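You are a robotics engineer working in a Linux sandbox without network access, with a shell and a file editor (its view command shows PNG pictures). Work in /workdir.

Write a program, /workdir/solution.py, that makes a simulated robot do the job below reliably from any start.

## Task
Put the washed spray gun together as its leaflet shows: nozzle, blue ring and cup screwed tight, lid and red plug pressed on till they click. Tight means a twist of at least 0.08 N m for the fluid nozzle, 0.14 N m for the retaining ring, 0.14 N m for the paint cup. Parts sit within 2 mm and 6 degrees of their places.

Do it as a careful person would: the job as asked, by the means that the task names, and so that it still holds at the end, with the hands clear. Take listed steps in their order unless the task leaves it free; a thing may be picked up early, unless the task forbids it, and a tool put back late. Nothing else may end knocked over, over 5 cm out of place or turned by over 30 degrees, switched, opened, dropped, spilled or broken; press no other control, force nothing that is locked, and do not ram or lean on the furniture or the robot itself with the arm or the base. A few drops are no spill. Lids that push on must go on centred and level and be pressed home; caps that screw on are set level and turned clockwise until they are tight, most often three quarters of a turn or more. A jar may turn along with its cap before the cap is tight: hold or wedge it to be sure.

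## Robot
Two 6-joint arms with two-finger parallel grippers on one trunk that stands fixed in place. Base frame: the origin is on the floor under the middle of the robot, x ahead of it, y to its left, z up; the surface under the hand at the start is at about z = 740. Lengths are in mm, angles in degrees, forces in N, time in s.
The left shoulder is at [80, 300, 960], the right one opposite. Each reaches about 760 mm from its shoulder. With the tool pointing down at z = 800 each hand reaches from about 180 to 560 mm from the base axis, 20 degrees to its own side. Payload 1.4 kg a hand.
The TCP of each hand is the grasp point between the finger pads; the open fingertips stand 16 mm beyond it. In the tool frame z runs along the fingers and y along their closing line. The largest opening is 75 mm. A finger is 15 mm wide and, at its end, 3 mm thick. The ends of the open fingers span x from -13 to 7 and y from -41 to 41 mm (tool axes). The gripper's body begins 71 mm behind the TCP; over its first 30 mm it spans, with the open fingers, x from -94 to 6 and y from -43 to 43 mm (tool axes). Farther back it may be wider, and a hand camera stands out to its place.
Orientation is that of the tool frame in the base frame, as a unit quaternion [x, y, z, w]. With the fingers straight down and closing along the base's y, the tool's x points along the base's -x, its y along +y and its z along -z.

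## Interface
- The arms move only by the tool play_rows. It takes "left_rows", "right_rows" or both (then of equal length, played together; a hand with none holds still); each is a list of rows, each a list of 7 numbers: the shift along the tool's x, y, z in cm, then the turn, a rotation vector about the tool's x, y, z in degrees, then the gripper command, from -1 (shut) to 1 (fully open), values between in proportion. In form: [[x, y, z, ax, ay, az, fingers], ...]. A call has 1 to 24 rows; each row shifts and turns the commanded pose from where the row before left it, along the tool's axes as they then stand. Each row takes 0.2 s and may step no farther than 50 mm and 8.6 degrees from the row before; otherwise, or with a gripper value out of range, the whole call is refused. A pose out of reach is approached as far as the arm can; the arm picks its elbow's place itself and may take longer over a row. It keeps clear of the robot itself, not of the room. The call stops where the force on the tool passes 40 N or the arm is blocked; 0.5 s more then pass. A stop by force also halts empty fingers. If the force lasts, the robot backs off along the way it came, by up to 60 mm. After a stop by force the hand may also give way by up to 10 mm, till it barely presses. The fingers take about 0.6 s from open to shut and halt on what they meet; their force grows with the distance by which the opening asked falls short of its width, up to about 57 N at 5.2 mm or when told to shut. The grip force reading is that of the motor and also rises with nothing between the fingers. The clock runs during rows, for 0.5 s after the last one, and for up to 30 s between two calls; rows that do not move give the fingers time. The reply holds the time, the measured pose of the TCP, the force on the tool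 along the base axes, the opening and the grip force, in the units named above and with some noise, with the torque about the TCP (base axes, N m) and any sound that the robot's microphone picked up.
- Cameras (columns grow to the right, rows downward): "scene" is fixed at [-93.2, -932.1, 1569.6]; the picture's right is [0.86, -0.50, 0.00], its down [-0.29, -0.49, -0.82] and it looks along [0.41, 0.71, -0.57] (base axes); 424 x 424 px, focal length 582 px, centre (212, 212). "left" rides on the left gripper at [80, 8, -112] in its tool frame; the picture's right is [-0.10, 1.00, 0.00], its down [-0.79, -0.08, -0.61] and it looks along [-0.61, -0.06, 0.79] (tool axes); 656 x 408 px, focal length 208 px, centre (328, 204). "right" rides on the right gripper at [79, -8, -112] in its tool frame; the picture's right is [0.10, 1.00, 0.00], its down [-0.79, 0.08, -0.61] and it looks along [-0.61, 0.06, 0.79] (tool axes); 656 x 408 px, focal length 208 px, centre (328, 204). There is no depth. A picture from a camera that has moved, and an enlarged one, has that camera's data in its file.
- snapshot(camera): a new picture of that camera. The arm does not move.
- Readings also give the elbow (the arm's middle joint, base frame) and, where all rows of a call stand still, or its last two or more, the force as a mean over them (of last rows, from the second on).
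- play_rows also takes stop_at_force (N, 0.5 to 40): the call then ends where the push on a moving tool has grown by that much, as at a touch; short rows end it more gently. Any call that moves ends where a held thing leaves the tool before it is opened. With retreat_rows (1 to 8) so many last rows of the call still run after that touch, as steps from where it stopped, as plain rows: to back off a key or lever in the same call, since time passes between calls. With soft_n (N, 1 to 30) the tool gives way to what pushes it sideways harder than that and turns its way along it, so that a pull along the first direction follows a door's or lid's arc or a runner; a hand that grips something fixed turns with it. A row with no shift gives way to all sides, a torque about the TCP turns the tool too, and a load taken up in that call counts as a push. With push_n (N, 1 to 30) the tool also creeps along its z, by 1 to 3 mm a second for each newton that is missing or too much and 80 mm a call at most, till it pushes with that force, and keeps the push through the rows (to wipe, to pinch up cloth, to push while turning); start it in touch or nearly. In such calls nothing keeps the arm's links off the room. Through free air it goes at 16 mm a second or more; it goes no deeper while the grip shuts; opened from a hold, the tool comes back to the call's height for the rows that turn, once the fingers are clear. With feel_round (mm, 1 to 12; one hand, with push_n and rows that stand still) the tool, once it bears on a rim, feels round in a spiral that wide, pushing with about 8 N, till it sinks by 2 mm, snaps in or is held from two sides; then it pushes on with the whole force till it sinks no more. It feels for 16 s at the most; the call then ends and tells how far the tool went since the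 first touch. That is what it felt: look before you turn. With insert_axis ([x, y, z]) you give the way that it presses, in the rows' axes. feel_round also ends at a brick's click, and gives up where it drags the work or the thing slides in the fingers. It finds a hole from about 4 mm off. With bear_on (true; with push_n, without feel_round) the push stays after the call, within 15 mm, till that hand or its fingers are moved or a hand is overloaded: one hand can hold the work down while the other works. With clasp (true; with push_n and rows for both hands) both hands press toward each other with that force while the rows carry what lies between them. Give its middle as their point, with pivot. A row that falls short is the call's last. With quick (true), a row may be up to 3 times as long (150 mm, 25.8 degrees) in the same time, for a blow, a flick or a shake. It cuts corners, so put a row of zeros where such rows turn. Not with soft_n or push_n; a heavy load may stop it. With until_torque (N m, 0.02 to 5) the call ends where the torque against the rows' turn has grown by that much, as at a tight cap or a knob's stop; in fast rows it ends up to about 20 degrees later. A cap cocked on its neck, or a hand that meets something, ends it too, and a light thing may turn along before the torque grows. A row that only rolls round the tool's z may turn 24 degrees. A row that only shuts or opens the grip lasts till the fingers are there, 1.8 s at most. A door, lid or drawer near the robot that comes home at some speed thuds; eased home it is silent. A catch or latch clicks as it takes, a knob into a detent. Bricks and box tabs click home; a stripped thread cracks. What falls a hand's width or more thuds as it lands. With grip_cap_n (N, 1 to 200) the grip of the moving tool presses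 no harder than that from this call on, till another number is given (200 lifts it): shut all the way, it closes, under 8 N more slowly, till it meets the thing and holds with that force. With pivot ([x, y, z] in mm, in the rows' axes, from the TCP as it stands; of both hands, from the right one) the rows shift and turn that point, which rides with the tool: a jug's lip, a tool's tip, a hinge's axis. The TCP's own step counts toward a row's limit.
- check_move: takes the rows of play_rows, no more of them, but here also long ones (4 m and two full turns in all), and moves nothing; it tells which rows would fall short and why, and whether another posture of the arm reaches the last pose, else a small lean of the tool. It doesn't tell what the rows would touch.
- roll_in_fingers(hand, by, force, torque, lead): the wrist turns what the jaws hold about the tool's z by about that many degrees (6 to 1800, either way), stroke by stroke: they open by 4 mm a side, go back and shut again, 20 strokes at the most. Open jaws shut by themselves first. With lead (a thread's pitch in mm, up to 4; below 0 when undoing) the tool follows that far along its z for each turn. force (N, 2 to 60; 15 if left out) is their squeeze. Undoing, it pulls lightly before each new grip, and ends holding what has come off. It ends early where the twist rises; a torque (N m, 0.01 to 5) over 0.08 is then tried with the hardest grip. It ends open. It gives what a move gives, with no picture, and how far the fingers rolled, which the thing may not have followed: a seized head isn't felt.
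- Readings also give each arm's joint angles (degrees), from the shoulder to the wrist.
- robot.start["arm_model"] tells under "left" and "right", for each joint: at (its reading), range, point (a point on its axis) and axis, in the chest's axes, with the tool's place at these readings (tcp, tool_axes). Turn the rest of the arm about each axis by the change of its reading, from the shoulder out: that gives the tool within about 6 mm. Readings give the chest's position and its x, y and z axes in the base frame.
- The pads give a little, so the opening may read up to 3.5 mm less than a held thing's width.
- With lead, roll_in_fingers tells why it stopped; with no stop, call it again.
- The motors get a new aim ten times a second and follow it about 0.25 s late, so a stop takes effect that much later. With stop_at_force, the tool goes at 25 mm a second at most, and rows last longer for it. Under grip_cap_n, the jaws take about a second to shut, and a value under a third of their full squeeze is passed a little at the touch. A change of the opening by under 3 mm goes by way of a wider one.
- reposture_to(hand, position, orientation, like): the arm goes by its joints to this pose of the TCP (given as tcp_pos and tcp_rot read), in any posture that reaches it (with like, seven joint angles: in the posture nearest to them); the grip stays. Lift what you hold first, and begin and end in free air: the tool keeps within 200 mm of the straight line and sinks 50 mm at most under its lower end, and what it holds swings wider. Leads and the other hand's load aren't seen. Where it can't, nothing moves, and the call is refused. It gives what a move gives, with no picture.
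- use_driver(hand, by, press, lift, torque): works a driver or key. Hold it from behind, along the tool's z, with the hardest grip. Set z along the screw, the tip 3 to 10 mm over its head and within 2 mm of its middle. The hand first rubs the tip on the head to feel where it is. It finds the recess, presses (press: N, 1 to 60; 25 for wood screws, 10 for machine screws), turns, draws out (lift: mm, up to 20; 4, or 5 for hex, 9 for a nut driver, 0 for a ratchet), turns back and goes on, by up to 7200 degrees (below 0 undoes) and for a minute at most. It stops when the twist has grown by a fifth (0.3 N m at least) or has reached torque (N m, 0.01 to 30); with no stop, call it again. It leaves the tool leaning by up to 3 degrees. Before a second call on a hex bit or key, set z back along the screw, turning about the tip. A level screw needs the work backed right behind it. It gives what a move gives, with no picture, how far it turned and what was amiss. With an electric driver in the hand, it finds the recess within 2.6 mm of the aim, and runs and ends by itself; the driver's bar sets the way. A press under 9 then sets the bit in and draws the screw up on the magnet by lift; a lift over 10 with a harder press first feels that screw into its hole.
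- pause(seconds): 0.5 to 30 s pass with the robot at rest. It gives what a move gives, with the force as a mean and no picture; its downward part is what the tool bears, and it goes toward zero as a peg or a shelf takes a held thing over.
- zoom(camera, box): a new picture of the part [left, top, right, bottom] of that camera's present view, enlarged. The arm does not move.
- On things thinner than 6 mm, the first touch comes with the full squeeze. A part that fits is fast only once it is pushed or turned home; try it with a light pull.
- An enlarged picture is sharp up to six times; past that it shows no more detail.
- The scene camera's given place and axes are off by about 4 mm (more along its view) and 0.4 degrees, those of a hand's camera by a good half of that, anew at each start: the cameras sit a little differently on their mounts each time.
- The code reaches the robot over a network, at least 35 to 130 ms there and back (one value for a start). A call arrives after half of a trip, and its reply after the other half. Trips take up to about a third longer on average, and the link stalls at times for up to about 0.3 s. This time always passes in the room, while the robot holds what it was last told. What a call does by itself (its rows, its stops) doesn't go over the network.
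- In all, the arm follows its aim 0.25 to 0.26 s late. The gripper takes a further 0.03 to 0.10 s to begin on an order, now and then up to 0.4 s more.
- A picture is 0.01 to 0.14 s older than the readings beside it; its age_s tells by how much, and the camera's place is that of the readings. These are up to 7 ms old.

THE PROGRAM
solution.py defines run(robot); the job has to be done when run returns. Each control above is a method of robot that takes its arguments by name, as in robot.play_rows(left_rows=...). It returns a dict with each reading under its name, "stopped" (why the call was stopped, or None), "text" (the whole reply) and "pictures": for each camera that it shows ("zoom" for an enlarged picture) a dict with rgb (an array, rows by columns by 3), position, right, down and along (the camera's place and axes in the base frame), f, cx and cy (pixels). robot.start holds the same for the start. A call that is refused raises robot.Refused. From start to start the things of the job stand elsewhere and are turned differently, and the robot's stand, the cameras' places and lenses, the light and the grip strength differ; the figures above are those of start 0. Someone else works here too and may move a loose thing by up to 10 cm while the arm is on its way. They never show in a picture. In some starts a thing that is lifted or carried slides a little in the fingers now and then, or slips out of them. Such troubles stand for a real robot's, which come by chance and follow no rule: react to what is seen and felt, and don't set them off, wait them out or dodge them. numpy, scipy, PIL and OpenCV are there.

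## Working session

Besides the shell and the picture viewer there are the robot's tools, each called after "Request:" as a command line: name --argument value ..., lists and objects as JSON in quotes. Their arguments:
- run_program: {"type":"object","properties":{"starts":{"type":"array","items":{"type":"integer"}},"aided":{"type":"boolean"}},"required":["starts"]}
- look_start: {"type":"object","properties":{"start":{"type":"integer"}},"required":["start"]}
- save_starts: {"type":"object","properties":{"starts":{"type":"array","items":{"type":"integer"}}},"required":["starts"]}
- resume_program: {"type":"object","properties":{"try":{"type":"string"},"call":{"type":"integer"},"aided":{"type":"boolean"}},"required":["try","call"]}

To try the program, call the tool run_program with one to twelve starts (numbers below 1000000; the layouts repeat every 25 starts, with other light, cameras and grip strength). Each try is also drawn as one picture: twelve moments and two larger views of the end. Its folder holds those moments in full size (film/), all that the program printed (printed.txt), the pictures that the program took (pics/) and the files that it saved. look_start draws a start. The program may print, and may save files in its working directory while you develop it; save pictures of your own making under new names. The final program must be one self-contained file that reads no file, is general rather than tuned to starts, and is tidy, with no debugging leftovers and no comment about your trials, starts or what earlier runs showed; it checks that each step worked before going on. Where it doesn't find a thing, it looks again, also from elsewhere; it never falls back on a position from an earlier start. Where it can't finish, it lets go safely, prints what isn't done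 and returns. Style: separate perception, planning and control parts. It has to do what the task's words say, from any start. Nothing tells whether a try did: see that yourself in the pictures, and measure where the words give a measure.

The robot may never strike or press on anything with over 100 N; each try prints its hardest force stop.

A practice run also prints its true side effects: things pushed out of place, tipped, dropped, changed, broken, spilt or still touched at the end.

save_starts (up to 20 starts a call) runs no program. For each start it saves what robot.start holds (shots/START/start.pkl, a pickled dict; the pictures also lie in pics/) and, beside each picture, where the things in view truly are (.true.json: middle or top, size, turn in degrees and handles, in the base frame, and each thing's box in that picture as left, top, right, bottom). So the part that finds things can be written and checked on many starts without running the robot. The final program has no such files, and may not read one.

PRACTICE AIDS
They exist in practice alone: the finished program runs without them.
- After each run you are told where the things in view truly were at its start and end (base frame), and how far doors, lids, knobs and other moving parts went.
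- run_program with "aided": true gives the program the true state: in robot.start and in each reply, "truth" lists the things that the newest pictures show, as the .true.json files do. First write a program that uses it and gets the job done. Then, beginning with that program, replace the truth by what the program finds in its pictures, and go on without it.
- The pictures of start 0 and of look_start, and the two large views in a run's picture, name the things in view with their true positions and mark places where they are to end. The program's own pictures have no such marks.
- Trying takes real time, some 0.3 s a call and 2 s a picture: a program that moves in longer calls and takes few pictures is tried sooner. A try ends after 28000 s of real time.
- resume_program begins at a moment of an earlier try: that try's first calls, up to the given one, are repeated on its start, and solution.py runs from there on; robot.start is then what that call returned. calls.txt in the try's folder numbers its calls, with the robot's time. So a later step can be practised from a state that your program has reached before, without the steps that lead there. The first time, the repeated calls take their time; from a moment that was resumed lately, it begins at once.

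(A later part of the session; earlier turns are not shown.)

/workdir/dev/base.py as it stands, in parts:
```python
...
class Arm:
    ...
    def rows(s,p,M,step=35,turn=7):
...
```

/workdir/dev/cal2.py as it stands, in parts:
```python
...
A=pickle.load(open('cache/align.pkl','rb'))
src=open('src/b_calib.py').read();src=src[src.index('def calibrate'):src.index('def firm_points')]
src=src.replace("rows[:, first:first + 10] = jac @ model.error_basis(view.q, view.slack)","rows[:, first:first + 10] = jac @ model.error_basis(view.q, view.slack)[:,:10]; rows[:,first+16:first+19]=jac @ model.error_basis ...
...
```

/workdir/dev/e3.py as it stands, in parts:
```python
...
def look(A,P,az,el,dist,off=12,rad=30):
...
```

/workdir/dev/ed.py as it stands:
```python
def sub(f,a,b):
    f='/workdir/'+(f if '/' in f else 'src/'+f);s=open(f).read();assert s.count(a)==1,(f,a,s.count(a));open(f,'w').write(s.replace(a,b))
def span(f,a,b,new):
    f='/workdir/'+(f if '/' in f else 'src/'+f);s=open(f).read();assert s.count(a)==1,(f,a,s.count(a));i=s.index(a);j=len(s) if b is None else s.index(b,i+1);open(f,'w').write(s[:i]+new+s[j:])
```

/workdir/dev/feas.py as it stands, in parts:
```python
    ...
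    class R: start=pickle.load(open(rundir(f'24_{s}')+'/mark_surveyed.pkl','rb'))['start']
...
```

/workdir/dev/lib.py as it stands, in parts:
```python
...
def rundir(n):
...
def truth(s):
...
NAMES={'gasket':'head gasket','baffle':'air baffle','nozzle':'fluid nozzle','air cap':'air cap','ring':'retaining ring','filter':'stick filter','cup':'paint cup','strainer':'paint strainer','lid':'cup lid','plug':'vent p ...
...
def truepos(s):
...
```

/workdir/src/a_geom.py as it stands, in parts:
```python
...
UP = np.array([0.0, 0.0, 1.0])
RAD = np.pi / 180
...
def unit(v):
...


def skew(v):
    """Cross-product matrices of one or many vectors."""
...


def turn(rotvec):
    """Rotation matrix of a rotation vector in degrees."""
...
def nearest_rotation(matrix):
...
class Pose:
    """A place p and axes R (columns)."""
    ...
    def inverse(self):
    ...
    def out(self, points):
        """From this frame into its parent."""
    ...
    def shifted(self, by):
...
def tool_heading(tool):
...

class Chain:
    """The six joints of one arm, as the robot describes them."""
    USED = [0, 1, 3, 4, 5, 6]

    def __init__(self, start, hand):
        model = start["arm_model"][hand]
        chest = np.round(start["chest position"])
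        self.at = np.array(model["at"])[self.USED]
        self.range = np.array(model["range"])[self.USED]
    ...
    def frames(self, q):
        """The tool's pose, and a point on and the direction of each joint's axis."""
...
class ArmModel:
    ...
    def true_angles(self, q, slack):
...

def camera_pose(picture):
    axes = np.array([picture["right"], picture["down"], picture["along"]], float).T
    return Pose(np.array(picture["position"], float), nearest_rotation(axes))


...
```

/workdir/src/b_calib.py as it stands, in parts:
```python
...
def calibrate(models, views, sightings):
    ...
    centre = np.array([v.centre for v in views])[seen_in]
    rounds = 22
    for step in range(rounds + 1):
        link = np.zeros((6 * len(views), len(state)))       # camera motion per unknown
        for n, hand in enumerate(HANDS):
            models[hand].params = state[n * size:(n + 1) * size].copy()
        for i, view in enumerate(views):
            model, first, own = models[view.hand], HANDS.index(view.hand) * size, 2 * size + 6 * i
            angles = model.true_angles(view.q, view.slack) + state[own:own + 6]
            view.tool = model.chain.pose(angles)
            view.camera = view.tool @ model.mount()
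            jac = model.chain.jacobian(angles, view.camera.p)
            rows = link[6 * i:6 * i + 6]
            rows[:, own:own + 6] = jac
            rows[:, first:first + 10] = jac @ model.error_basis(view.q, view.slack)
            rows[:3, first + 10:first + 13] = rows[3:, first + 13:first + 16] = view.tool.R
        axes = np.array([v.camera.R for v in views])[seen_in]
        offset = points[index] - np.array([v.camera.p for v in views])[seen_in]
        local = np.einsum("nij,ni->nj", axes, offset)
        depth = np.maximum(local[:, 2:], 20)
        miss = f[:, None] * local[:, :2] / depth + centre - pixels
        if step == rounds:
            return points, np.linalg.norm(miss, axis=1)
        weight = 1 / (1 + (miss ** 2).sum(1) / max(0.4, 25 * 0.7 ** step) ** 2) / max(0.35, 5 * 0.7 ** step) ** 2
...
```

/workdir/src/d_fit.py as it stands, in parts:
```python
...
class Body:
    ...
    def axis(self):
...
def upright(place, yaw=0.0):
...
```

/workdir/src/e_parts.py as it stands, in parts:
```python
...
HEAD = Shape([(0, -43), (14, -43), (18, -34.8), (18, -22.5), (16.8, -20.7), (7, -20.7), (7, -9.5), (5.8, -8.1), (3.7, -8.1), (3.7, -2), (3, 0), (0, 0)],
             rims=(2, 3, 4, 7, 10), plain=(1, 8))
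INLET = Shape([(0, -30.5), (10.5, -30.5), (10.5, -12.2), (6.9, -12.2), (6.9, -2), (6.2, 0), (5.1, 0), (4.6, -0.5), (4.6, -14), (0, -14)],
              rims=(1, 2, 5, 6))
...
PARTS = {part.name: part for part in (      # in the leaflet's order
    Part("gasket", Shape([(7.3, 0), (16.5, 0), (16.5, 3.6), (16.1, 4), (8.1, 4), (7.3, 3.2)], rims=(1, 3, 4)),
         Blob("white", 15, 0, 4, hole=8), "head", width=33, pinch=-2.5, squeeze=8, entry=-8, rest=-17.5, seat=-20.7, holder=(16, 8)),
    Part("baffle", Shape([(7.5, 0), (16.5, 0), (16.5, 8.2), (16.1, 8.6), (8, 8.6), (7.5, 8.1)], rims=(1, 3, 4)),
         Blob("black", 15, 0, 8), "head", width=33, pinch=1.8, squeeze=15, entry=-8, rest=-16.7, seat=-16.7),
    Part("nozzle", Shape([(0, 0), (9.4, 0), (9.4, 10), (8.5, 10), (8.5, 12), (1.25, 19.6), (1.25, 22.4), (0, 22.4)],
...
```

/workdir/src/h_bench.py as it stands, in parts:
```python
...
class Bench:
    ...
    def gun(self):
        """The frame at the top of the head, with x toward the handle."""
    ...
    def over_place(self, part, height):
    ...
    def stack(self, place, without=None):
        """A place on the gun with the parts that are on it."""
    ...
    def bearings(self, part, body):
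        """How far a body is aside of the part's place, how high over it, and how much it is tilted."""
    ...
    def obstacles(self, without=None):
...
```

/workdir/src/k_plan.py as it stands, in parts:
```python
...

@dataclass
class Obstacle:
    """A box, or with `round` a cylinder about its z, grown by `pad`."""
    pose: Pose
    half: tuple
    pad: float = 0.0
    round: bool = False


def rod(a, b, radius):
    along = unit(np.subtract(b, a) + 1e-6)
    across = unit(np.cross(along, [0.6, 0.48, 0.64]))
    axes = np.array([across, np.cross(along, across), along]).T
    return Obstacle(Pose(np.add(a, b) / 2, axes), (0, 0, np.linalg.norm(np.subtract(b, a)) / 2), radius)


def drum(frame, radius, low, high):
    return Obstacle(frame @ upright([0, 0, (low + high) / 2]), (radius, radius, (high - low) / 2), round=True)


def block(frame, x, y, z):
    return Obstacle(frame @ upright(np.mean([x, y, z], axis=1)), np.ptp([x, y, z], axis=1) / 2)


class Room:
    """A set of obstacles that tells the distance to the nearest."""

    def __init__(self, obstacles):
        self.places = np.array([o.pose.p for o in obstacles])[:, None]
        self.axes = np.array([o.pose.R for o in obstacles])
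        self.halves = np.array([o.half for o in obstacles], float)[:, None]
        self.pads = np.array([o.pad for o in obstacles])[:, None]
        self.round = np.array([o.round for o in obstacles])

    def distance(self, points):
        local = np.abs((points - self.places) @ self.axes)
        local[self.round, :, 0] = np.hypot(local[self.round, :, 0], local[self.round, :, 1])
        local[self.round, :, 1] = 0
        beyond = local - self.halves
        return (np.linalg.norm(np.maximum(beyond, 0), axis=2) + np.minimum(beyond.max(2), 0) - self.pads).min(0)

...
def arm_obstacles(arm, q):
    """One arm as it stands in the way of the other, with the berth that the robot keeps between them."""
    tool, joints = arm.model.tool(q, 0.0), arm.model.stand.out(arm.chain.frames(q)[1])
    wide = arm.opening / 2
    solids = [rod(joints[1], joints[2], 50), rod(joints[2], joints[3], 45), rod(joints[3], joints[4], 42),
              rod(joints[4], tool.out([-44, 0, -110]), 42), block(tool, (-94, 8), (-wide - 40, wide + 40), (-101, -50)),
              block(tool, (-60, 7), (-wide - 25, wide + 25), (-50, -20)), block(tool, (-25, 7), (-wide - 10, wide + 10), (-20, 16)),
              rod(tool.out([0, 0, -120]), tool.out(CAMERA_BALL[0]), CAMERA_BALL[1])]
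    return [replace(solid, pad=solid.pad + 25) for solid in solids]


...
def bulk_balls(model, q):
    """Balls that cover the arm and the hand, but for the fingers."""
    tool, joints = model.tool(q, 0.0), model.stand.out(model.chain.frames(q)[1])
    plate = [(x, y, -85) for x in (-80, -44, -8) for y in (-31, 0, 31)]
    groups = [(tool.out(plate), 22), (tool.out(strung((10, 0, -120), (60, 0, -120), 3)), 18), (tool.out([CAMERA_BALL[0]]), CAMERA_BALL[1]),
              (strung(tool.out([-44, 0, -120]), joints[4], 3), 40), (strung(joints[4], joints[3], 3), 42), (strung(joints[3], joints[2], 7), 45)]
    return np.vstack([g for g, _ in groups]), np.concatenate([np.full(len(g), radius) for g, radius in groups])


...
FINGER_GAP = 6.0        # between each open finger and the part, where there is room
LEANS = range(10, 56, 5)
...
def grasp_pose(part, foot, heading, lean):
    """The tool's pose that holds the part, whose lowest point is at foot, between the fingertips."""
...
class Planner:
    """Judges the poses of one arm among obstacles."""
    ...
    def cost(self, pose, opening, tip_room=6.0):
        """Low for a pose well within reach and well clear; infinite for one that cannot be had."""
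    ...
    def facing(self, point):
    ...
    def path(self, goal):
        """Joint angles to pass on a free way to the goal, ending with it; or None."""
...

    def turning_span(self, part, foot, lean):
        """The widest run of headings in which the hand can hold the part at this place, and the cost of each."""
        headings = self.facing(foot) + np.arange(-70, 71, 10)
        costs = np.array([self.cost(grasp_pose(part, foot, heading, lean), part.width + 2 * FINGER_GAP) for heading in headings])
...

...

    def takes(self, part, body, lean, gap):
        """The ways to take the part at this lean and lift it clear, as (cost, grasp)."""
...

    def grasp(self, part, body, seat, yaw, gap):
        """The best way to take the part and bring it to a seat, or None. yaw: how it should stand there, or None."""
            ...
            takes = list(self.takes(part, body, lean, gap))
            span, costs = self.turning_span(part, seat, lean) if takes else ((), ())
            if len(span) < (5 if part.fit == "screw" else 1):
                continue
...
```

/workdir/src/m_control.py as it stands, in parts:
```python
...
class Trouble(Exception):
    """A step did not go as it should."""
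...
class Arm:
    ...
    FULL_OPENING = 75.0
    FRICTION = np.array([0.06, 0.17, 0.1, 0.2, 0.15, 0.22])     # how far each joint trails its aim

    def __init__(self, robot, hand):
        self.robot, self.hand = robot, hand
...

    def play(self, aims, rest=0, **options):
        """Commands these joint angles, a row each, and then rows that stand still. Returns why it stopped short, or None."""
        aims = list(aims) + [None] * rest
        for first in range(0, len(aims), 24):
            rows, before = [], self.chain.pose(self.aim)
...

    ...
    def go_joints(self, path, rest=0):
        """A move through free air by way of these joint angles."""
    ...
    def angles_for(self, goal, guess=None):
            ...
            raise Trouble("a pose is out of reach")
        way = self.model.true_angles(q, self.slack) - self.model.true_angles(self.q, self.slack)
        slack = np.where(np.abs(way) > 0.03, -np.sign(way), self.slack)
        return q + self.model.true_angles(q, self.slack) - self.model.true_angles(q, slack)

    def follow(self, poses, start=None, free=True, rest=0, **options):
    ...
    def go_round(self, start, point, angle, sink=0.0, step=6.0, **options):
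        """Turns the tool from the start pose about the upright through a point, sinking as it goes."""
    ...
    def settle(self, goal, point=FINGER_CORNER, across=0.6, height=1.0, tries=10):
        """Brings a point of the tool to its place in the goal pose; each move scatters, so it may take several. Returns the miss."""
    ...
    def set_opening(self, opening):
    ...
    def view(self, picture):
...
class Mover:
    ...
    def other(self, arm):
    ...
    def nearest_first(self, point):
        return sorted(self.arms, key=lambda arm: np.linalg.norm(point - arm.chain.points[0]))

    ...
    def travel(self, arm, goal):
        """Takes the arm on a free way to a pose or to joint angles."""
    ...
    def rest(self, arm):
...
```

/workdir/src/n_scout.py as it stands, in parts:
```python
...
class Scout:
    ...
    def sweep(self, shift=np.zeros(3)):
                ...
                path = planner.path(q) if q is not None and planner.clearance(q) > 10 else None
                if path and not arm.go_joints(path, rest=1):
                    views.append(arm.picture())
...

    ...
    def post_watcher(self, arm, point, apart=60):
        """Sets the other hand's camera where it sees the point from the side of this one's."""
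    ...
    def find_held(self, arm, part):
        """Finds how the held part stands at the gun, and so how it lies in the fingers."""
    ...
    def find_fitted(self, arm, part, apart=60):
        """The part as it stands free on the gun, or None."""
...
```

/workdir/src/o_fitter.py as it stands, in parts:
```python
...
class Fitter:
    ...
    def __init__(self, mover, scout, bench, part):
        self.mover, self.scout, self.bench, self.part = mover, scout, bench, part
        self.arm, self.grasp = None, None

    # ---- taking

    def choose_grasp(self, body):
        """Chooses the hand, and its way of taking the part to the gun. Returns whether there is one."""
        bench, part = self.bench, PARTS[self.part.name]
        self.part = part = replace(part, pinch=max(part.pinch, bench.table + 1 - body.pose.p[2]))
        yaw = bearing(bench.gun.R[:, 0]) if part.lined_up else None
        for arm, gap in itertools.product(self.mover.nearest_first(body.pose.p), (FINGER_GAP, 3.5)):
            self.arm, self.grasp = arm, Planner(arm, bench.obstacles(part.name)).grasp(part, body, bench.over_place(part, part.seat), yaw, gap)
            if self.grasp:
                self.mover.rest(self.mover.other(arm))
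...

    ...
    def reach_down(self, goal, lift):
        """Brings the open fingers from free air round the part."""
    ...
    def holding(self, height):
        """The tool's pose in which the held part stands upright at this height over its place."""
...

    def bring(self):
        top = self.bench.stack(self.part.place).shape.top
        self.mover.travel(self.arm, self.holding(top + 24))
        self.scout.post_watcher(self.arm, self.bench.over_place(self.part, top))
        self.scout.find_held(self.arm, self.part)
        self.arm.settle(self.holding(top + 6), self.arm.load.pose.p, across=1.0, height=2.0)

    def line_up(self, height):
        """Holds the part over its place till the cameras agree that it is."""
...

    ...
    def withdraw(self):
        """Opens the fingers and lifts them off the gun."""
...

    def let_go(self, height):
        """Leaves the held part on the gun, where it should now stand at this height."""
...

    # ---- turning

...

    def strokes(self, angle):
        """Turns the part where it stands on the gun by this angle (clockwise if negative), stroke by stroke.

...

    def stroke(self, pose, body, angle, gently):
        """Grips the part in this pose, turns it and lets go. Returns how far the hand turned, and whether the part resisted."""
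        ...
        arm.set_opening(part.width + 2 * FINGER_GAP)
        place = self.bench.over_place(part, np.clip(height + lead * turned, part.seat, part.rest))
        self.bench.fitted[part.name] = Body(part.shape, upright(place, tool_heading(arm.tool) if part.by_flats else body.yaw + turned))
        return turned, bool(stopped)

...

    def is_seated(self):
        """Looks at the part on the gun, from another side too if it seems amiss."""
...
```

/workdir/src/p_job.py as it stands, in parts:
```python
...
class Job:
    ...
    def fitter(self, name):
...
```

```bash
cd /workdir && grep -n "chain\.\|\.params\|PRIOR" src/*.py | grep -v "^src/a_geom" ; cat dev/feas.py; python3 - <<'E'
import sys;sys.path.insert(0,'dev')
from ed import *
span('a_geom.py','class Chain:','def camera_pose','''@dataclass
class Posture:
    """An arm at some joint angles: its tool, and a point on and the direction of each joint's axis."""
    tool: Pose
    points: np.ndarray
    axes: np.ndarray

    def jacobian(self, point=None):
        """Shift of a point on the tool (mm) and turn of the tool (degrees) per degree of each joint."""
        lever = (self.tool.p if point is None else point) - self.points
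        return np.vstack([(skew(self.axes) @ lever[..., None])[..., 0].T * RAD, self.axes.T])

    def weight(self):
        """Rough torque (N m) of the arm's own weight on each joint."""
        points = self.points
        centres = np.vstack([(points[[0, 1, 2, 4, 5]] + points[[0, 2, 3, 4, 5]]) / 2, self.tool.out([-40, 0, -100])])
        borne = np.triu(np.tile([0, 14.4, 9.6, 4.6, 3.9, 7.8], (6, 1)))
        lever = (borne @ centres - borne.sum(1)[:, None] * points) / 1000
        return self.axes[:, 1] * lever[:, 0] - self.axes[:, 0] * lever[:, 1]


class Chain:
    """The six joints of one arm, as the robot describes them."""
    USED = [0, 1, 3, 4, 5, 6]

    def __init__(self, start, hand):
        model = start["arm_model"][hand]
        chest = np.round(start["chest position"])
        self.at = np.array(model["at"])[self.USED]
        self.range = np.array(model["range"])[self.USED]
        self.home = Posture(Pose(np.array(model["tcp"]) + chest, nearest_rotation(np.array(model["tool_axes"]).T)),
                            np.array(model["point"])[self.USED] + chest, unit(np.array(model["axis"])[self.USED]))
        self.shoulder, self.crosses = self.home.points[0], skew(self.home.axes)

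    def posture(self, q):
        home, angles = self.home, ((q - self.at) * RAD)[:, None, None]
        links = np.tile(np.eye(4), (6, 1, 1))
        links[:, :3, :3] += np.sin(angles) * self.crosses + (1 - np.cos(angles)) * (self.crosses @ self.crosses)
        links[:, :3, 3] = home.points - (links[:, :3, :3] @ home.points[..., None])[..., 0]
        links = np.array(list(itertools.accumulate(links, np.matmul)))
        turns, shifts = links[:, :3, :3], links[:, :3, 3]
        return Posture(Pose(shifts[-1], turns[-1]) @ home.tool,
                       (turns @ home.points[..., None])[..., 0] + shifts, (turns @ home.axes[..., None])[..., 0])

    def pose(self, q):
        return self.posture(q).tool

    def solve(self, goal, guess, forward=None):
        """Joint angles near the guess that give this pose, or None. forward: the pose for given angles, if not the chain's own."""
        q = np.array(guess, float)
        for _ in range(24):
            posture = self.posture(q)
            tool = forward(q) if forward else posture.tool
            miss = np.r_[goal.p - tool.p, cv2.Rodrigues(goal.R @ tool.R.T)[0].ravel() / RAD]
            if np.abs(miss).max() < (0.02 if forward else 0.002):
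                return q
            jac = posture.jacobian()
            step = np.linalg.solve(jac.T @ jac + 1e-3 * np.eye(6), jac.T @ miss)
            q += step * min(1.0, 20 / np.abs(step).max())
        return None

    def margin(self, q):
        """How far the nearest joint is from its end."""
        return np.minimum(q - self.range[:, 0], self.range[:, 1] - q).min()


class ArmModel:
    """Where a hand and its camera truly are for given motor readings.

    Its parameters: six joint offsets, three compliances (shoulder, elbow, wrist), the play of the joints,
    a shift of the hand, and the shift and turn of the camera on its mount. The offsets come with a shift of
    their own, which keeps the TCP true at home. The joints make these shifts together, so they stray far
    from their readings when the arm is stretched.
    """
    PRIOR = np.r_[np.zeros(6), 0.035, 0.04, 0.3, 0.12, np.zeros(9)]
    SPREAD = np.r_[0.6, 0.6, 0.6, 3, 3, 3, 0.015, 0.025, 0.07, 0.04, 4, 4, 4, 2, 2, 2, 0.2, 0.2, 0.2]
    OF_JOINTS = 13      # so many of them bear on the joints

    def __init__(self, start, hand):
        self.chain = Chain(start, hand)
        self.given_mount = self.chain.home.tool.inverse() @ camera_pose(start["pictures"][hand])
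        self.home_shifts = self.chain.home.jacobian()[:3]
        self.params = self.PRIOR.copy()
        self.stand = Pose(np.zeros(3), np.eye(3))       # sets the robot upright over the bench
        self.trim = np.zeros(3)                         # a local correction, from the last look at the gun

    def error_basis(self, q, slack):
        """Joint errors per unit of each parameter. slack: where each link rests in its play, -1 to 1."""
        posture = self.chain.posture(q)
        load, shifts = posture.weight(), np.linalg.inv(posture.jacobian())[:, :3]
        held = np.tanh(load / 0.15)
        basis = np.hstack([np.eye(6) - shifts @ self.home_shifts, np.zeros((6, 4)), shifts])
        basis[1, 6], basis[2, 7], basis[3:, 8] = load[1], load[2], load[3:]
        basis[:, 9] = held + (1 - np.abs(held)) * slack * [1, 1, 1, 0.5, 0.5, 0.5]
        return basis

    def errors(self, q, slack=0.0):
        return self.error_basis(q, slack) @ self.params[:self.OF_JOINTS]

    def tool(self, q, slack=0.0):
        return (self.stand @ self.chain.pose(q + self.errors(q, slack))).shifted(self.trim)

    def joints(self, q):
        """A point on the axis of each joint."""
        return self.stand.out(self.chain.posture(q + self.errors(q)).points)

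    def mount(self):
        shift, tilt = self.params[self.OF_JOINTS:].reshape(2, 3)
        return Pose(self.given_mount.p + shift, turn(tilt) @ self.given_mount.R)

    def bend(self, q):
        """The angle of the elbow, read or true, whichever is the straighter."""
        return q[2] + min(self.errors(q)[2], 0)

    def motor_angles(self, goal, guess, slack=0.0):
        """The readings at which the tool truly has this pose, or None."""
        q = self.chain.solve(goal, guess, lambda q: self.tool(q, slack))
        return q if q is not None and self.bend(q) > 26 else None


''')
sub('b_calib.py','angles = model.true_angles(view.q, view.slack) + state[own:own + 6]\n            view.tool = model.chain.pose(angles)\n','posture = model.chain.posture(view.q + model.errors(view.q, view.slack) + state[own:own + 6])\n            view.tool = posture.tool\n')
sub('b_calib.py','jac = model.chain.jacobian(angles, view.camera.p)','jac, last = posture.jacobian(view.camera.p), first + ArmModel.OF_JOINTS')
sub('b_calib.py','first:first + 10] = jac','first:last] = jac')
sub('b_calib.py','rows[:3, first + 10:first + 13] = rows[3:, first + 13:first + 16]','rows[:3, last:last + 3] = rows[3:, last + 3:last + 6]')
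sub('k_plan.py','arm.model.tool(q, 0.0), arm.model.stand.out(arm.chain.frames(q)[1])','arm.model.tool(q), arm.model.joints(q)')
sub('k_plan.py','tool, joints = model.tool(q, 0.0), model.stand.out(model.chain.frames(q)[1])','tool, joints = model.tool(q), model.joints(q)')
E
sed -i 's/model.tool(q, 0.0)/model.tool(q)/; s/arm.chain.points\[0\]/arm.chain.shoulder/' src/k_plan.py src/m_control.py
```

```text
src/b_calib.py:79:    count, size = index.max() + 1, len(ArmModel.PRIOR)
src/b_calib.py:82:    prior = np.r_[ArmModel.PRIOR, ArmModel.PRIOR, np.zeros(6 * len(views))]
src/b_calib.py:91:            models[hand].params = state[n * size:(n + 1) * size].copy()
src/b_calib.py:95:            view.tool = model.chain.pose(angles)
src/b_calib.py:97:            jac = model.chain.jacobian(angles, view.camera.p)
src/k_plan.py:71:    tool, joints = arm.model.tool(q, 0.0), arm.model.stand.out(arm.chain.frames(q)[1])
src/k_plan.py:92:    tool, joints = model.tool(q, 0.0), model.stand.out(model.chain.frames(q)[1])
src/k_plan.py:137:        self.shoulder = arm.chain.points[0]
src/k_plan.py:143:        return q if q is not None and self.arm.chain.margin(q) > 3 and q[2] > 15 else None
src/k_plan.py:167:        tight = [1 - self.arm.chain.margin(q) / 20, 1 - (q[2] - 15) / 35, 1 - tips / tip_room, 1 - bulk / 25]
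src/k_plan.py:175:        tools = [self.arm.chain.pose(q) for q in (start, goal)]
src/m_control.py:30:        self.q, self.slack = self.chain.at.copy(), np.zeros(6)
src/m_control.py:42:        q = self.chain.solve(read, coarse)
src/m_control.py:50:        self.slack = np.clip(self.slack - (q - self.q) / ArmModel.PRIOR[9], -1, 1)
src/m_control.py:69:            rows, before = [], self.chain.pose(self.aim)
src/m_control.py:73:                    step = before.inverse() @ self.chain.pose(q)
src/m_control.py:81:            exact = self.chain.solve(before, self.aim)
src/m_control.py:102:            poses = [self.chain.pose(q) for q in [start] + aims]
src/m_control.py:119:        if q is None or self.chain.margin(q) < 1.5:
src/m_control.py:189:        q = self.chain.solve(camera_pose(picture) @ self.model.given_mount.inverse(), self.q)
src/m_control.py:226:        return sorted(self.arms, key=lambda arm: np.linalg.norm(point - arm.chain.points[0]))
import sys;sys.path.insert(0,'/workdir/dev')
from lib import *
AL=pickle.load(open('/workdir/cache/align.pkl','rb'))
PARTS['lid'].seat=66.3;PARTS['plug'].seat=82.4
for s in map(int,sys.argv[1:]):
    C=pickle.load(open(f'/workdir/cache/cal{s}.pkl','rb'));TB=pickle.load(open(f'/workdir/cache/tab{s}.pkl','rb'));T=truepos(s);TT=truth(s);al=Pose(*AL[s])
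    class R: start=pickle.load(open(rundir(f'24_{s}')+'/mark_surveyed.pkl','rb'))['start']
    J=Job(R);b=J.bench;b.table=TB['table']
    for h,a in J.arms.items(): a.model.params=C['params'][h];a.model.stand=Pose(*TB['stand'])
    b.places={'head':Body(HEAD,al@upright([475,-60,921])),'inlet':Body(INLET,al@upright([475,-145,868.5]))}
    for n in PARTS: b.parts[n]=Body(PARTS[n].shape,al@upright(T[n],TT[NAMES[n]]['yaw']+30*(n=='nozzle')))
    b.fixtures=[Obstacle(Pose(p,r),h) for p,r,h in pickle.load(open(f'/workdir/cache/obs{s}.pkl','rb'))]
    for o in b.fixtures:
        for n,h in (('gasket',8),('filter',22),('plug',12)):
            if Room([o]).distance(b.parts[n].pose.p[None])[0]<0: o.half=np.r_[o.half[:2],h/2];o.pose.p[2]=b.table+h/2
    line='';t=time.time()
    for n,part in PARTS.items():
        g=Planner(J.arms[part.hand],b.obstacles([n])).grasps(part,b.parts[n],J.seat(part),bearing(b.gun.R[:,0]) if n=='air cap' else None)
        line+=' %s '%n[:4]+('%d:%d/%d/%d[%d]'%(len(g),g[0].take,g[0].lean,g[0].put,np.ptp(g[0].span)) if g else 'NONE')
        b.parts[n]=Body(part.shape,upright(J.seat(part)))
    print(s,line,round(time.time()-t),flush=True)
```

```bash
cd /workdir && python3 - <<'E'
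import sys;sys.path.insert(0,'dev')
from ed import *
sub('m_control.py','''        way = self.model.true_angles(q, self.slack) - self.model.true_angles(self.q, self.slack)
        slack = np.where(np.abs(way) > 0.03, -np.sign(way), self.slack)
        return q + self.model.true_angles(q, self.slack) - self.model.true_angles(q, slack)
''','''        slack = np.where(np.abs(q - self.q) > 0.03, -np.sign(q - self.q), self.slack)
        return q + self.model.errors(q, self.slack) - self.model.errors(q, slack)
''')
sub('m_control.py','''    def play(self, aims, rest=0, **options):
        """Commands these joint angles, a row each, and then rows that stand still. Returns why it stopped short, or None."""
        aims = list(aims) + [None] * rest
''','''    def paced(self, aims):
        """The same way with more rows where the joints stray fast from their readings, since they lag there."""
        corners = np.array([self.aim, *aims])
        strays = np.abs(np.diff([self.model.errors(q) for q in corners], axis=0)).max(1, initial=0)
        return [q for a, b, stray in zip(corners, corners[1:], strays) for q in np.linspace(a, b, int(stray / self.STRAY_STEP) + 2)[1:]]

    def play(self, aims, rest=0, **options):
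        """Commands these joint angles, a row each, and then rows that stand still. Returns why it stopped short, or None."""
        aims = self.paced(aims) + [None] * rest
''')
sub('m_control.py','''how far each joint trails its aim
''','''how far each joint trails its aim
    STRAY_STEP = 1.4
''')
sub('k_plan.py','self.arm.chain.margin(q) > 3 and q[2] > 15 else None','self.arm.chain.margin(q) > 3 and self.model.bend(q) > 32 else None')
sub('k_plan.py','1 - (q[2] - 15) / 35,','1 - (self.model.bend(q) - 32) / 30,')
span('k_plan.py','    def turning_span','    def takes','''    def turning_span(self, part, foot, lean, rise):
        """The widest run of headings in which the hand can hold the part at this place and rise from it, and the cost of each."""
        headings = self.facing(foot) + np.arange(-70, 71, 10)
        poses = [grasp_pose(part, foot, heading, lean) for heading in headings]
        costs = np.array([np.inf if self.angles(pose.shifted(rise * UP)) is None else self.cost(pose, part.width + 2 * FINGER_GAP) for pose in poses])
        runs = [list(run) for good, run in itertools.groupby(range(len(costs)), lambda n: costs[n] < 0.45) if good]
        run = max(runs, key=len, default=[])
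        return headings[run], costs[run]

    def best_turning(self, part, foot, rise):
        """The lean at which the hand can turn the part farthest at this place, and the lowest and highest heading; or None."""
        spans = [(lean, self.turning_span(part, foot, lean, rise)[0]) for lean in LEANS]
        lean, span = max(spans, key=lambda pair: min(len(pair[1]), 14) - abs(pair[0] - 28) / 15)
        return (lean, span[0], span[-1]) if len(span) > 3 else None

''')
sub('k_plan.py','def grasp(self, part, body, seat, yaw, gap):','def grasp(self, part, body, seat, rise, yaw, gap):')
sub('k_plan.py','self.turning_span(part, seat, lean) if takes','self.turning_span(part, seat, lean, rise) if takes')
sub('k_plan.py','if len(span) < (5 if part.fit == "screw" else 1):','if len(span) < (3 if part.fit == "screw" else 1):')
sub('n_scout.py','arm.go_joints(path, rest=1)','arm.go_joints(path, rest=2)')
sub('o_fitter.py','''        for arm, gap in itertools.product(self.mover.nearest_first(body.pose.p), (FINGER_GAP, 3.5)):
            self.arm, self.grasp = arm, Planner(arm, bench.obstacles(part.name)).grasp(part, body, bench.over_place(part, part.seat), yaw, gap)
''','''        for arm, gap in itertools.product(self.mover.nearest_first(body.pose.p), (FINGER_GAP, 3.5)):
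            self.arm, self.grasp = arm, Planner(arm, bench.obstacles(part.name)).grasp(part, body, self.seat, self.hover - part.seat, yaw, gap)
''')
sub('o_fitter.py','''        self.arm, self.grasp = None, None
''','''        self.arm, self.grasp = None, None

    @property
    def seat(self):
        return self.bench.over_place(self.part, self.part.seat)

    @property
    def hover(self):
        """A height at which the part is well clear of the gun."""
        return self.bench.stack(self.part.place, self.part.name).shape.top + 22
''')
span('o_fitter.py','    def bring(self)','    def line_up','''    def bring(self):
        self.mover.travel(self.arm, self.holding(self.hover))
        self.scout.post_watcher(self.arm, self.bench.over_place(self.part, self.hover - 22))
        self.scout.find_held(self.arm, self.part)
        self.arm.settle(self.holding(self.hover - 16), self.arm.load.pose.p, across=1.0, height=2.0)

''')
span('o_fitter.py','    def strokes(self','    def stroke(self','''    def reach_fitted(self):
        """Brings the open fingers of the hand that can best turn the fitted part round it.

        Returns the lean of that hand, and the lowest and highest heading that it can have.
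        """
        bench, part = self.bench, self.part
        lift = UP * (bench.stack(part.place).shape.top + 20 - part.seat - part.pinch)
        for arm in self.mover.nearest_first(self.seat):
            turning = Planner(arm, bench.obstacles(part.name)).best_turning(part, self.seat, lift[2])
            if turning:
                break
        else:
            raise Trouble(f"there is no room to turn the {part.name}")
        self.arm, (lean, low, high) = arm, turning
        self.mover.rest(self.mover.other(arm))
        arm.set_opening(part.width + 2 * FINGER_GAP)
        self.mover.travel(arm, grasp_pose(part, self.seat, (low + high) / 2, lean).shifted(lift))
        body = self.look()
        self.note_fitted(bench.bearings(part, body)[1], body.yaw)
        self.mover.rest(self.mover.other(arm))
        pose = grasp_pose(part, bench.fitted[part.name].pose.p, (low + high) / 2, lean)
        self.reach_down(pose, lift + self.seat - bench.fitted[part.name].pose.p)
        return turning

    def strokes(self, angle):
        """Turns the part where it stands on the gun by this angle (clockwise if negative), stroke by stroke.

        Ends early where a screwed part resists in two strokes running, and returns whether it did.
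        """
        lean, low, high = self.reach_fitted()
        arm, part = self.arm, self.part
        way, end, resisted = np.sign(angle), (low + high) / 2, 0
        while angle * way > 0.5 and resisted < 2:
            body = self.bench.fitted[part.name]
            stroke = min(angle * way, high - low)
            start = (low + high) / 2 - way * stroke / 2
            start += part.by_flats * way * ((way * (body.yaw - start) + 5) % 60 - 5)
            pose = grasp_pose(part, body.pose.p, start, lean)
            arm.go_round(grasp_pose(part, body.pose.p, end, lean), body.pose.p, start - end, step=8)
            arm.settle(pose, across=1.0, height=1.2)
            turned, stopped = self.stroke(pose, body, np.clip(start + way * stroke, low, high) - start, gently=resisted > 0)
            resisted = (resisted + 1 if abs(turned) < 30 else 1) if stopped else 0
            angle, end = angle - (turned if part.fit == "screw" else angle), start + turned
        self.withdraw()
        return resisted == 2

''')
span('o_fitter.py','        place = self.bench.over_place(part, np.clip(height + lead','        return turned, bool','''        self.note_fitted(height + lead * turned, tool_heading(arm.tool) if part.by_flats else body.yaw + turned)
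''')
span('o_fitter.py','    def let_go(self','    # ---- turning','''    def note_fitted(self, height, yaw):
        """Notes the part as standing upright on the gun."""
        place = self.bench.over_place(self.part, np.clip(height, self.part.seat, self.part.rest))
        self.bench.fitted[self.part.name] = Body(self.part.shape, upright(place, yaw))

    def let_go(self, height):
        """Leaves the held part on the gun, where it should now stand at this height."""
        self.note_fitted(height, self.arm.held.yaw)
        self.withdraw()

''')
span('o_fitter.py','    def is_seated(self)',None,'''    def look(self, good=lambda body: True):
        """The part as it stands on the gun; seen from another side too, if it seems amiss."""
        seen = None
        for apart in (60, 40):
            seen = self.scout.find_fitted(self.arm, self.part, apart) or seen
            if seen and good(seen):
                break
        if seen is None:
            del self.bench.fitted[self.part.name]
            raise Trouble(f"the {self.part.name} is not on the gun")
        return seen

    def sits(self, body):
        aside, height, tilt = self.bench.bearings(self.part, body)
        return aside < 2.6 and abs(height - self.part.seat) < 1.7 and tilt < 4.5

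    def is_seated(self):
        part, body = self.part, self.look(self.sits)
        self.bench.fitted[part.name] = body
        if self.sits(body):
            loosely = part.fit == "set" and self.bench.bearings(part, body)[0] > 0.8
            self.bench.fitted[part.name] = Body(part.shape, upright([*(body.pose.p if loosely else self.seat)[:2], self.seat[2]], body.yaw))
        return self.sits(body)
''')
E
cat > dev/feas.py <<'E'
import sys;sys.path.insert(0,'/workdir/dev')
from lib import *
AL=pickle.load(open('/workdir/cache/align.pkl','rb'))
def job(s,wrist=None):
    T=truepos(s);TT=truth(s);al=Pose(*AL[s]).inverse()
    class R: start=pickle.load(open(rundir(f'24_{s}')+'/mark_surveyed.pkl','rb'))['start']
    J=Job(R);b=J.bench;C=pickle.load(open(f'/workdir/cache/cal{s}.pkl','rb'))
    for a in J.mover.arms:
        a.model.params[3:6]=C['params'][a.hand][3:6];a.model.params[1]=-.8
        if wrist is not None: a.model.params[3]=wrist
    b.places={'head':Body(HEAD,upright([475,-60,921])),'inlet':Body(INLET,upright([475,-145,868.5]))}
    for n in PARTS: b.loose[n]=Body(PARTS[n].shape,upright(T[n],TT[NAMES[n]]['yaw']+30*(n=='nozzle')))
    obs=[Obstacle(al@Pose(p,r),h) for p,r,h in pickle.load(open(f'/workdir/cache/obs{s}.pkl','rb'))]
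    for o in obs:
        for n,h in (('gasket',8),('filter',22),('plug',12),('cup',22)):
            if Room([o]).distance(b.loose[n].pose.p[None])[0]<0: o.half=np.r_[o.half[:2],h/2];o.pose.p[2]=b.table+h/2
    b.clutter=obs;return J
if __name__=='__main__':
  w=None if sys.argv[1]=='-' else float(sys.argv[1])
  for s in map(int,sys.argv[2:]):
    J=job(s,w);b=J.bench;J.mover.rest=lambda a:None;line='';t=time.time()
    for n,part in PARTS.items():
        F=J.fitter(n);ok=F.choose_grasp(b.loose[n]);g=F.grasp
        line+=' %s '%n[:4]+('%s%d/%d/%d[%d]'%(F.arm.hand[0],g.take,g.lean,g.put,np.ptp(g.span)) if g else 'NONE%s'%b.loose[n].pose.p[:2])
        del b.loose[n];b.fitted[n]=Body(part.shape,upright(F.seat))
        if part.fit=='screw' and s==0: line+=str(np.round(Planner(J.mover.arms[1],b.obstacles(n)).best_turning(part,F.seat,45)))
    print(s,line,round(time.time()-t),flush=True)
E
export OMP_NUM_THREADS=1; (python3 dev/feas.py - 0 1 2 3 4 5 > /tmp/a.txt 2>&1 &  python3 dev/feas.py - 6 7 8 9 10 11 > /tmp/b.txt 2>&1; wait); cat /tmp/a.txt /tmp/b.txt
```

```text
0  gask l-21/35/-40[80] baff l-18/35/-40[80] nozz l13/40/-40[100][ 35. -40. 100.] air  l-50/40/-37[80] ring l-15/40/-40[80][ 30. -40. 100.] filt r-2/35/30[120] cup r1/30/20[140][ 30. -50.  90.] stra r25/30/20[140] lid r-4/30/20[140] plug r7/30/20[120] 15
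1  gask l-21/35/-40[80] baff l-23/35/-40[80] nozz l7/35/-40[80] air  l-28/40/-38[80] ring l-7/40/-40[80] filt r-2/35/30[120] cup r1/30/20[140] stra r16/30/20[140] lid r-6/30/20[140] plug r7/30/20[140] 13
2  gask l-21/35/-40[80] baff l-38/35/-40[80] nozz l0/35/-40[80] air  l-71/40/-40[80] ring l-17/40/-40[80] filt r-2/35/30[120] cup r1/30/20[140] stra r8/30/20[140] lid r0/30/20[140] plug r7/30/20[140] 13
3  gask l-21/45/-40[80] baff l-30/45/-40[80] nozz l-28/45/-40[80] air  l-59/45/-21[70] ring NONE[714. 126.] filt r-2/35/30[120] cup r1/30/20[140] stra r19/40/20[140] lid r-4/30/20[140] plug r7/30/20[140] 14
4  gask l-21/35/-40[80] baff l-22/35/-40[80] nozz l16/35/-40[80] air  l-19/40/-46[80] ring l-51/40/-40[80] filt r-2/35/30[120] cup r1/30/20[140] stra r3/45/20[140] lid r8/30/20[140] plug NONE[ 620. -225.] 13
5  gask l-21/40/-40[80] baff l1/40/-40[80] nozz l-27/40/-40[80] air  l-37/40/-28[70] ring l-19/45/-40[80] filt r-2/35/30[120] cup r1/30/20[140] stra r29/30/20[140] lid r-3/30/20[140] plug r7/30/20[140] 13
6  gask l-21/40/-40[80] baff l-13/40/-40[80] nozz l1/40/-40[80] air  l-28/45/-42[80] ring l-12/45/-40[80] filt r-2/35/30[120] cup r1/30/20[140] stra r26/40/20[140] lid r5/25/20[140] plug r7/30/20[140] 13
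7  gask l-21/35/-40[80] baff l-39/35/-40[80] nozz l-26/35/-40[80] air  l-79/40/-51[80] ring l-50/40/-40[80] filt r-2/35/30[120] cup r1/30/20[140] stra r33/30/20[120] lid r8/30/20[120] plug r7/35/20[120] 13
8  gask l-21/35/-40[80] baff l-15/35/-40[80] nozz l-26/35/-40[80] air  l-37/40/-29[80] ring l-41/40/-40[80] filt r-2/35/30[120] cup r1/30/20[140] stra r-11/30/20[140] lid r-6/30/20[140] plug r7/30/20[140] 12
9  gask l-21/40/-40[80] baff l-6/40/-40[80] nozz l-31/40/-40[80] air  l-54/40/-35[80] ring l-52/45/-40[80] filt r-2/35/30[120] cup r1/30/20[140] stra r26/30/20[140] lid r1/30/20[140] plug r7/30/25[130] 12
10  gask l-21/35/-40[80] baff l-19/35/-40[80] nozz l-38/35/-40[80] air  l-38/40/-2[80] ring l-8/40/-40[80] filt r-2/35/30[120] cup r1/30/20[140] stra r9/30/20[140] lid r-3/30/20[140] plug r7/30/20[140] 13
11  gask l-21/35/-40[80] baff l-15/35/-40[80] nozz l-31/35/-40[80] air  l-73/40/-80[80] ring l-10/40/-40[80] filt r-2/35/30[120] cup r1/30/20[140] stra r28/30/20[120] lid r6/30/20[120] plug r7/35/20[120] 12
```

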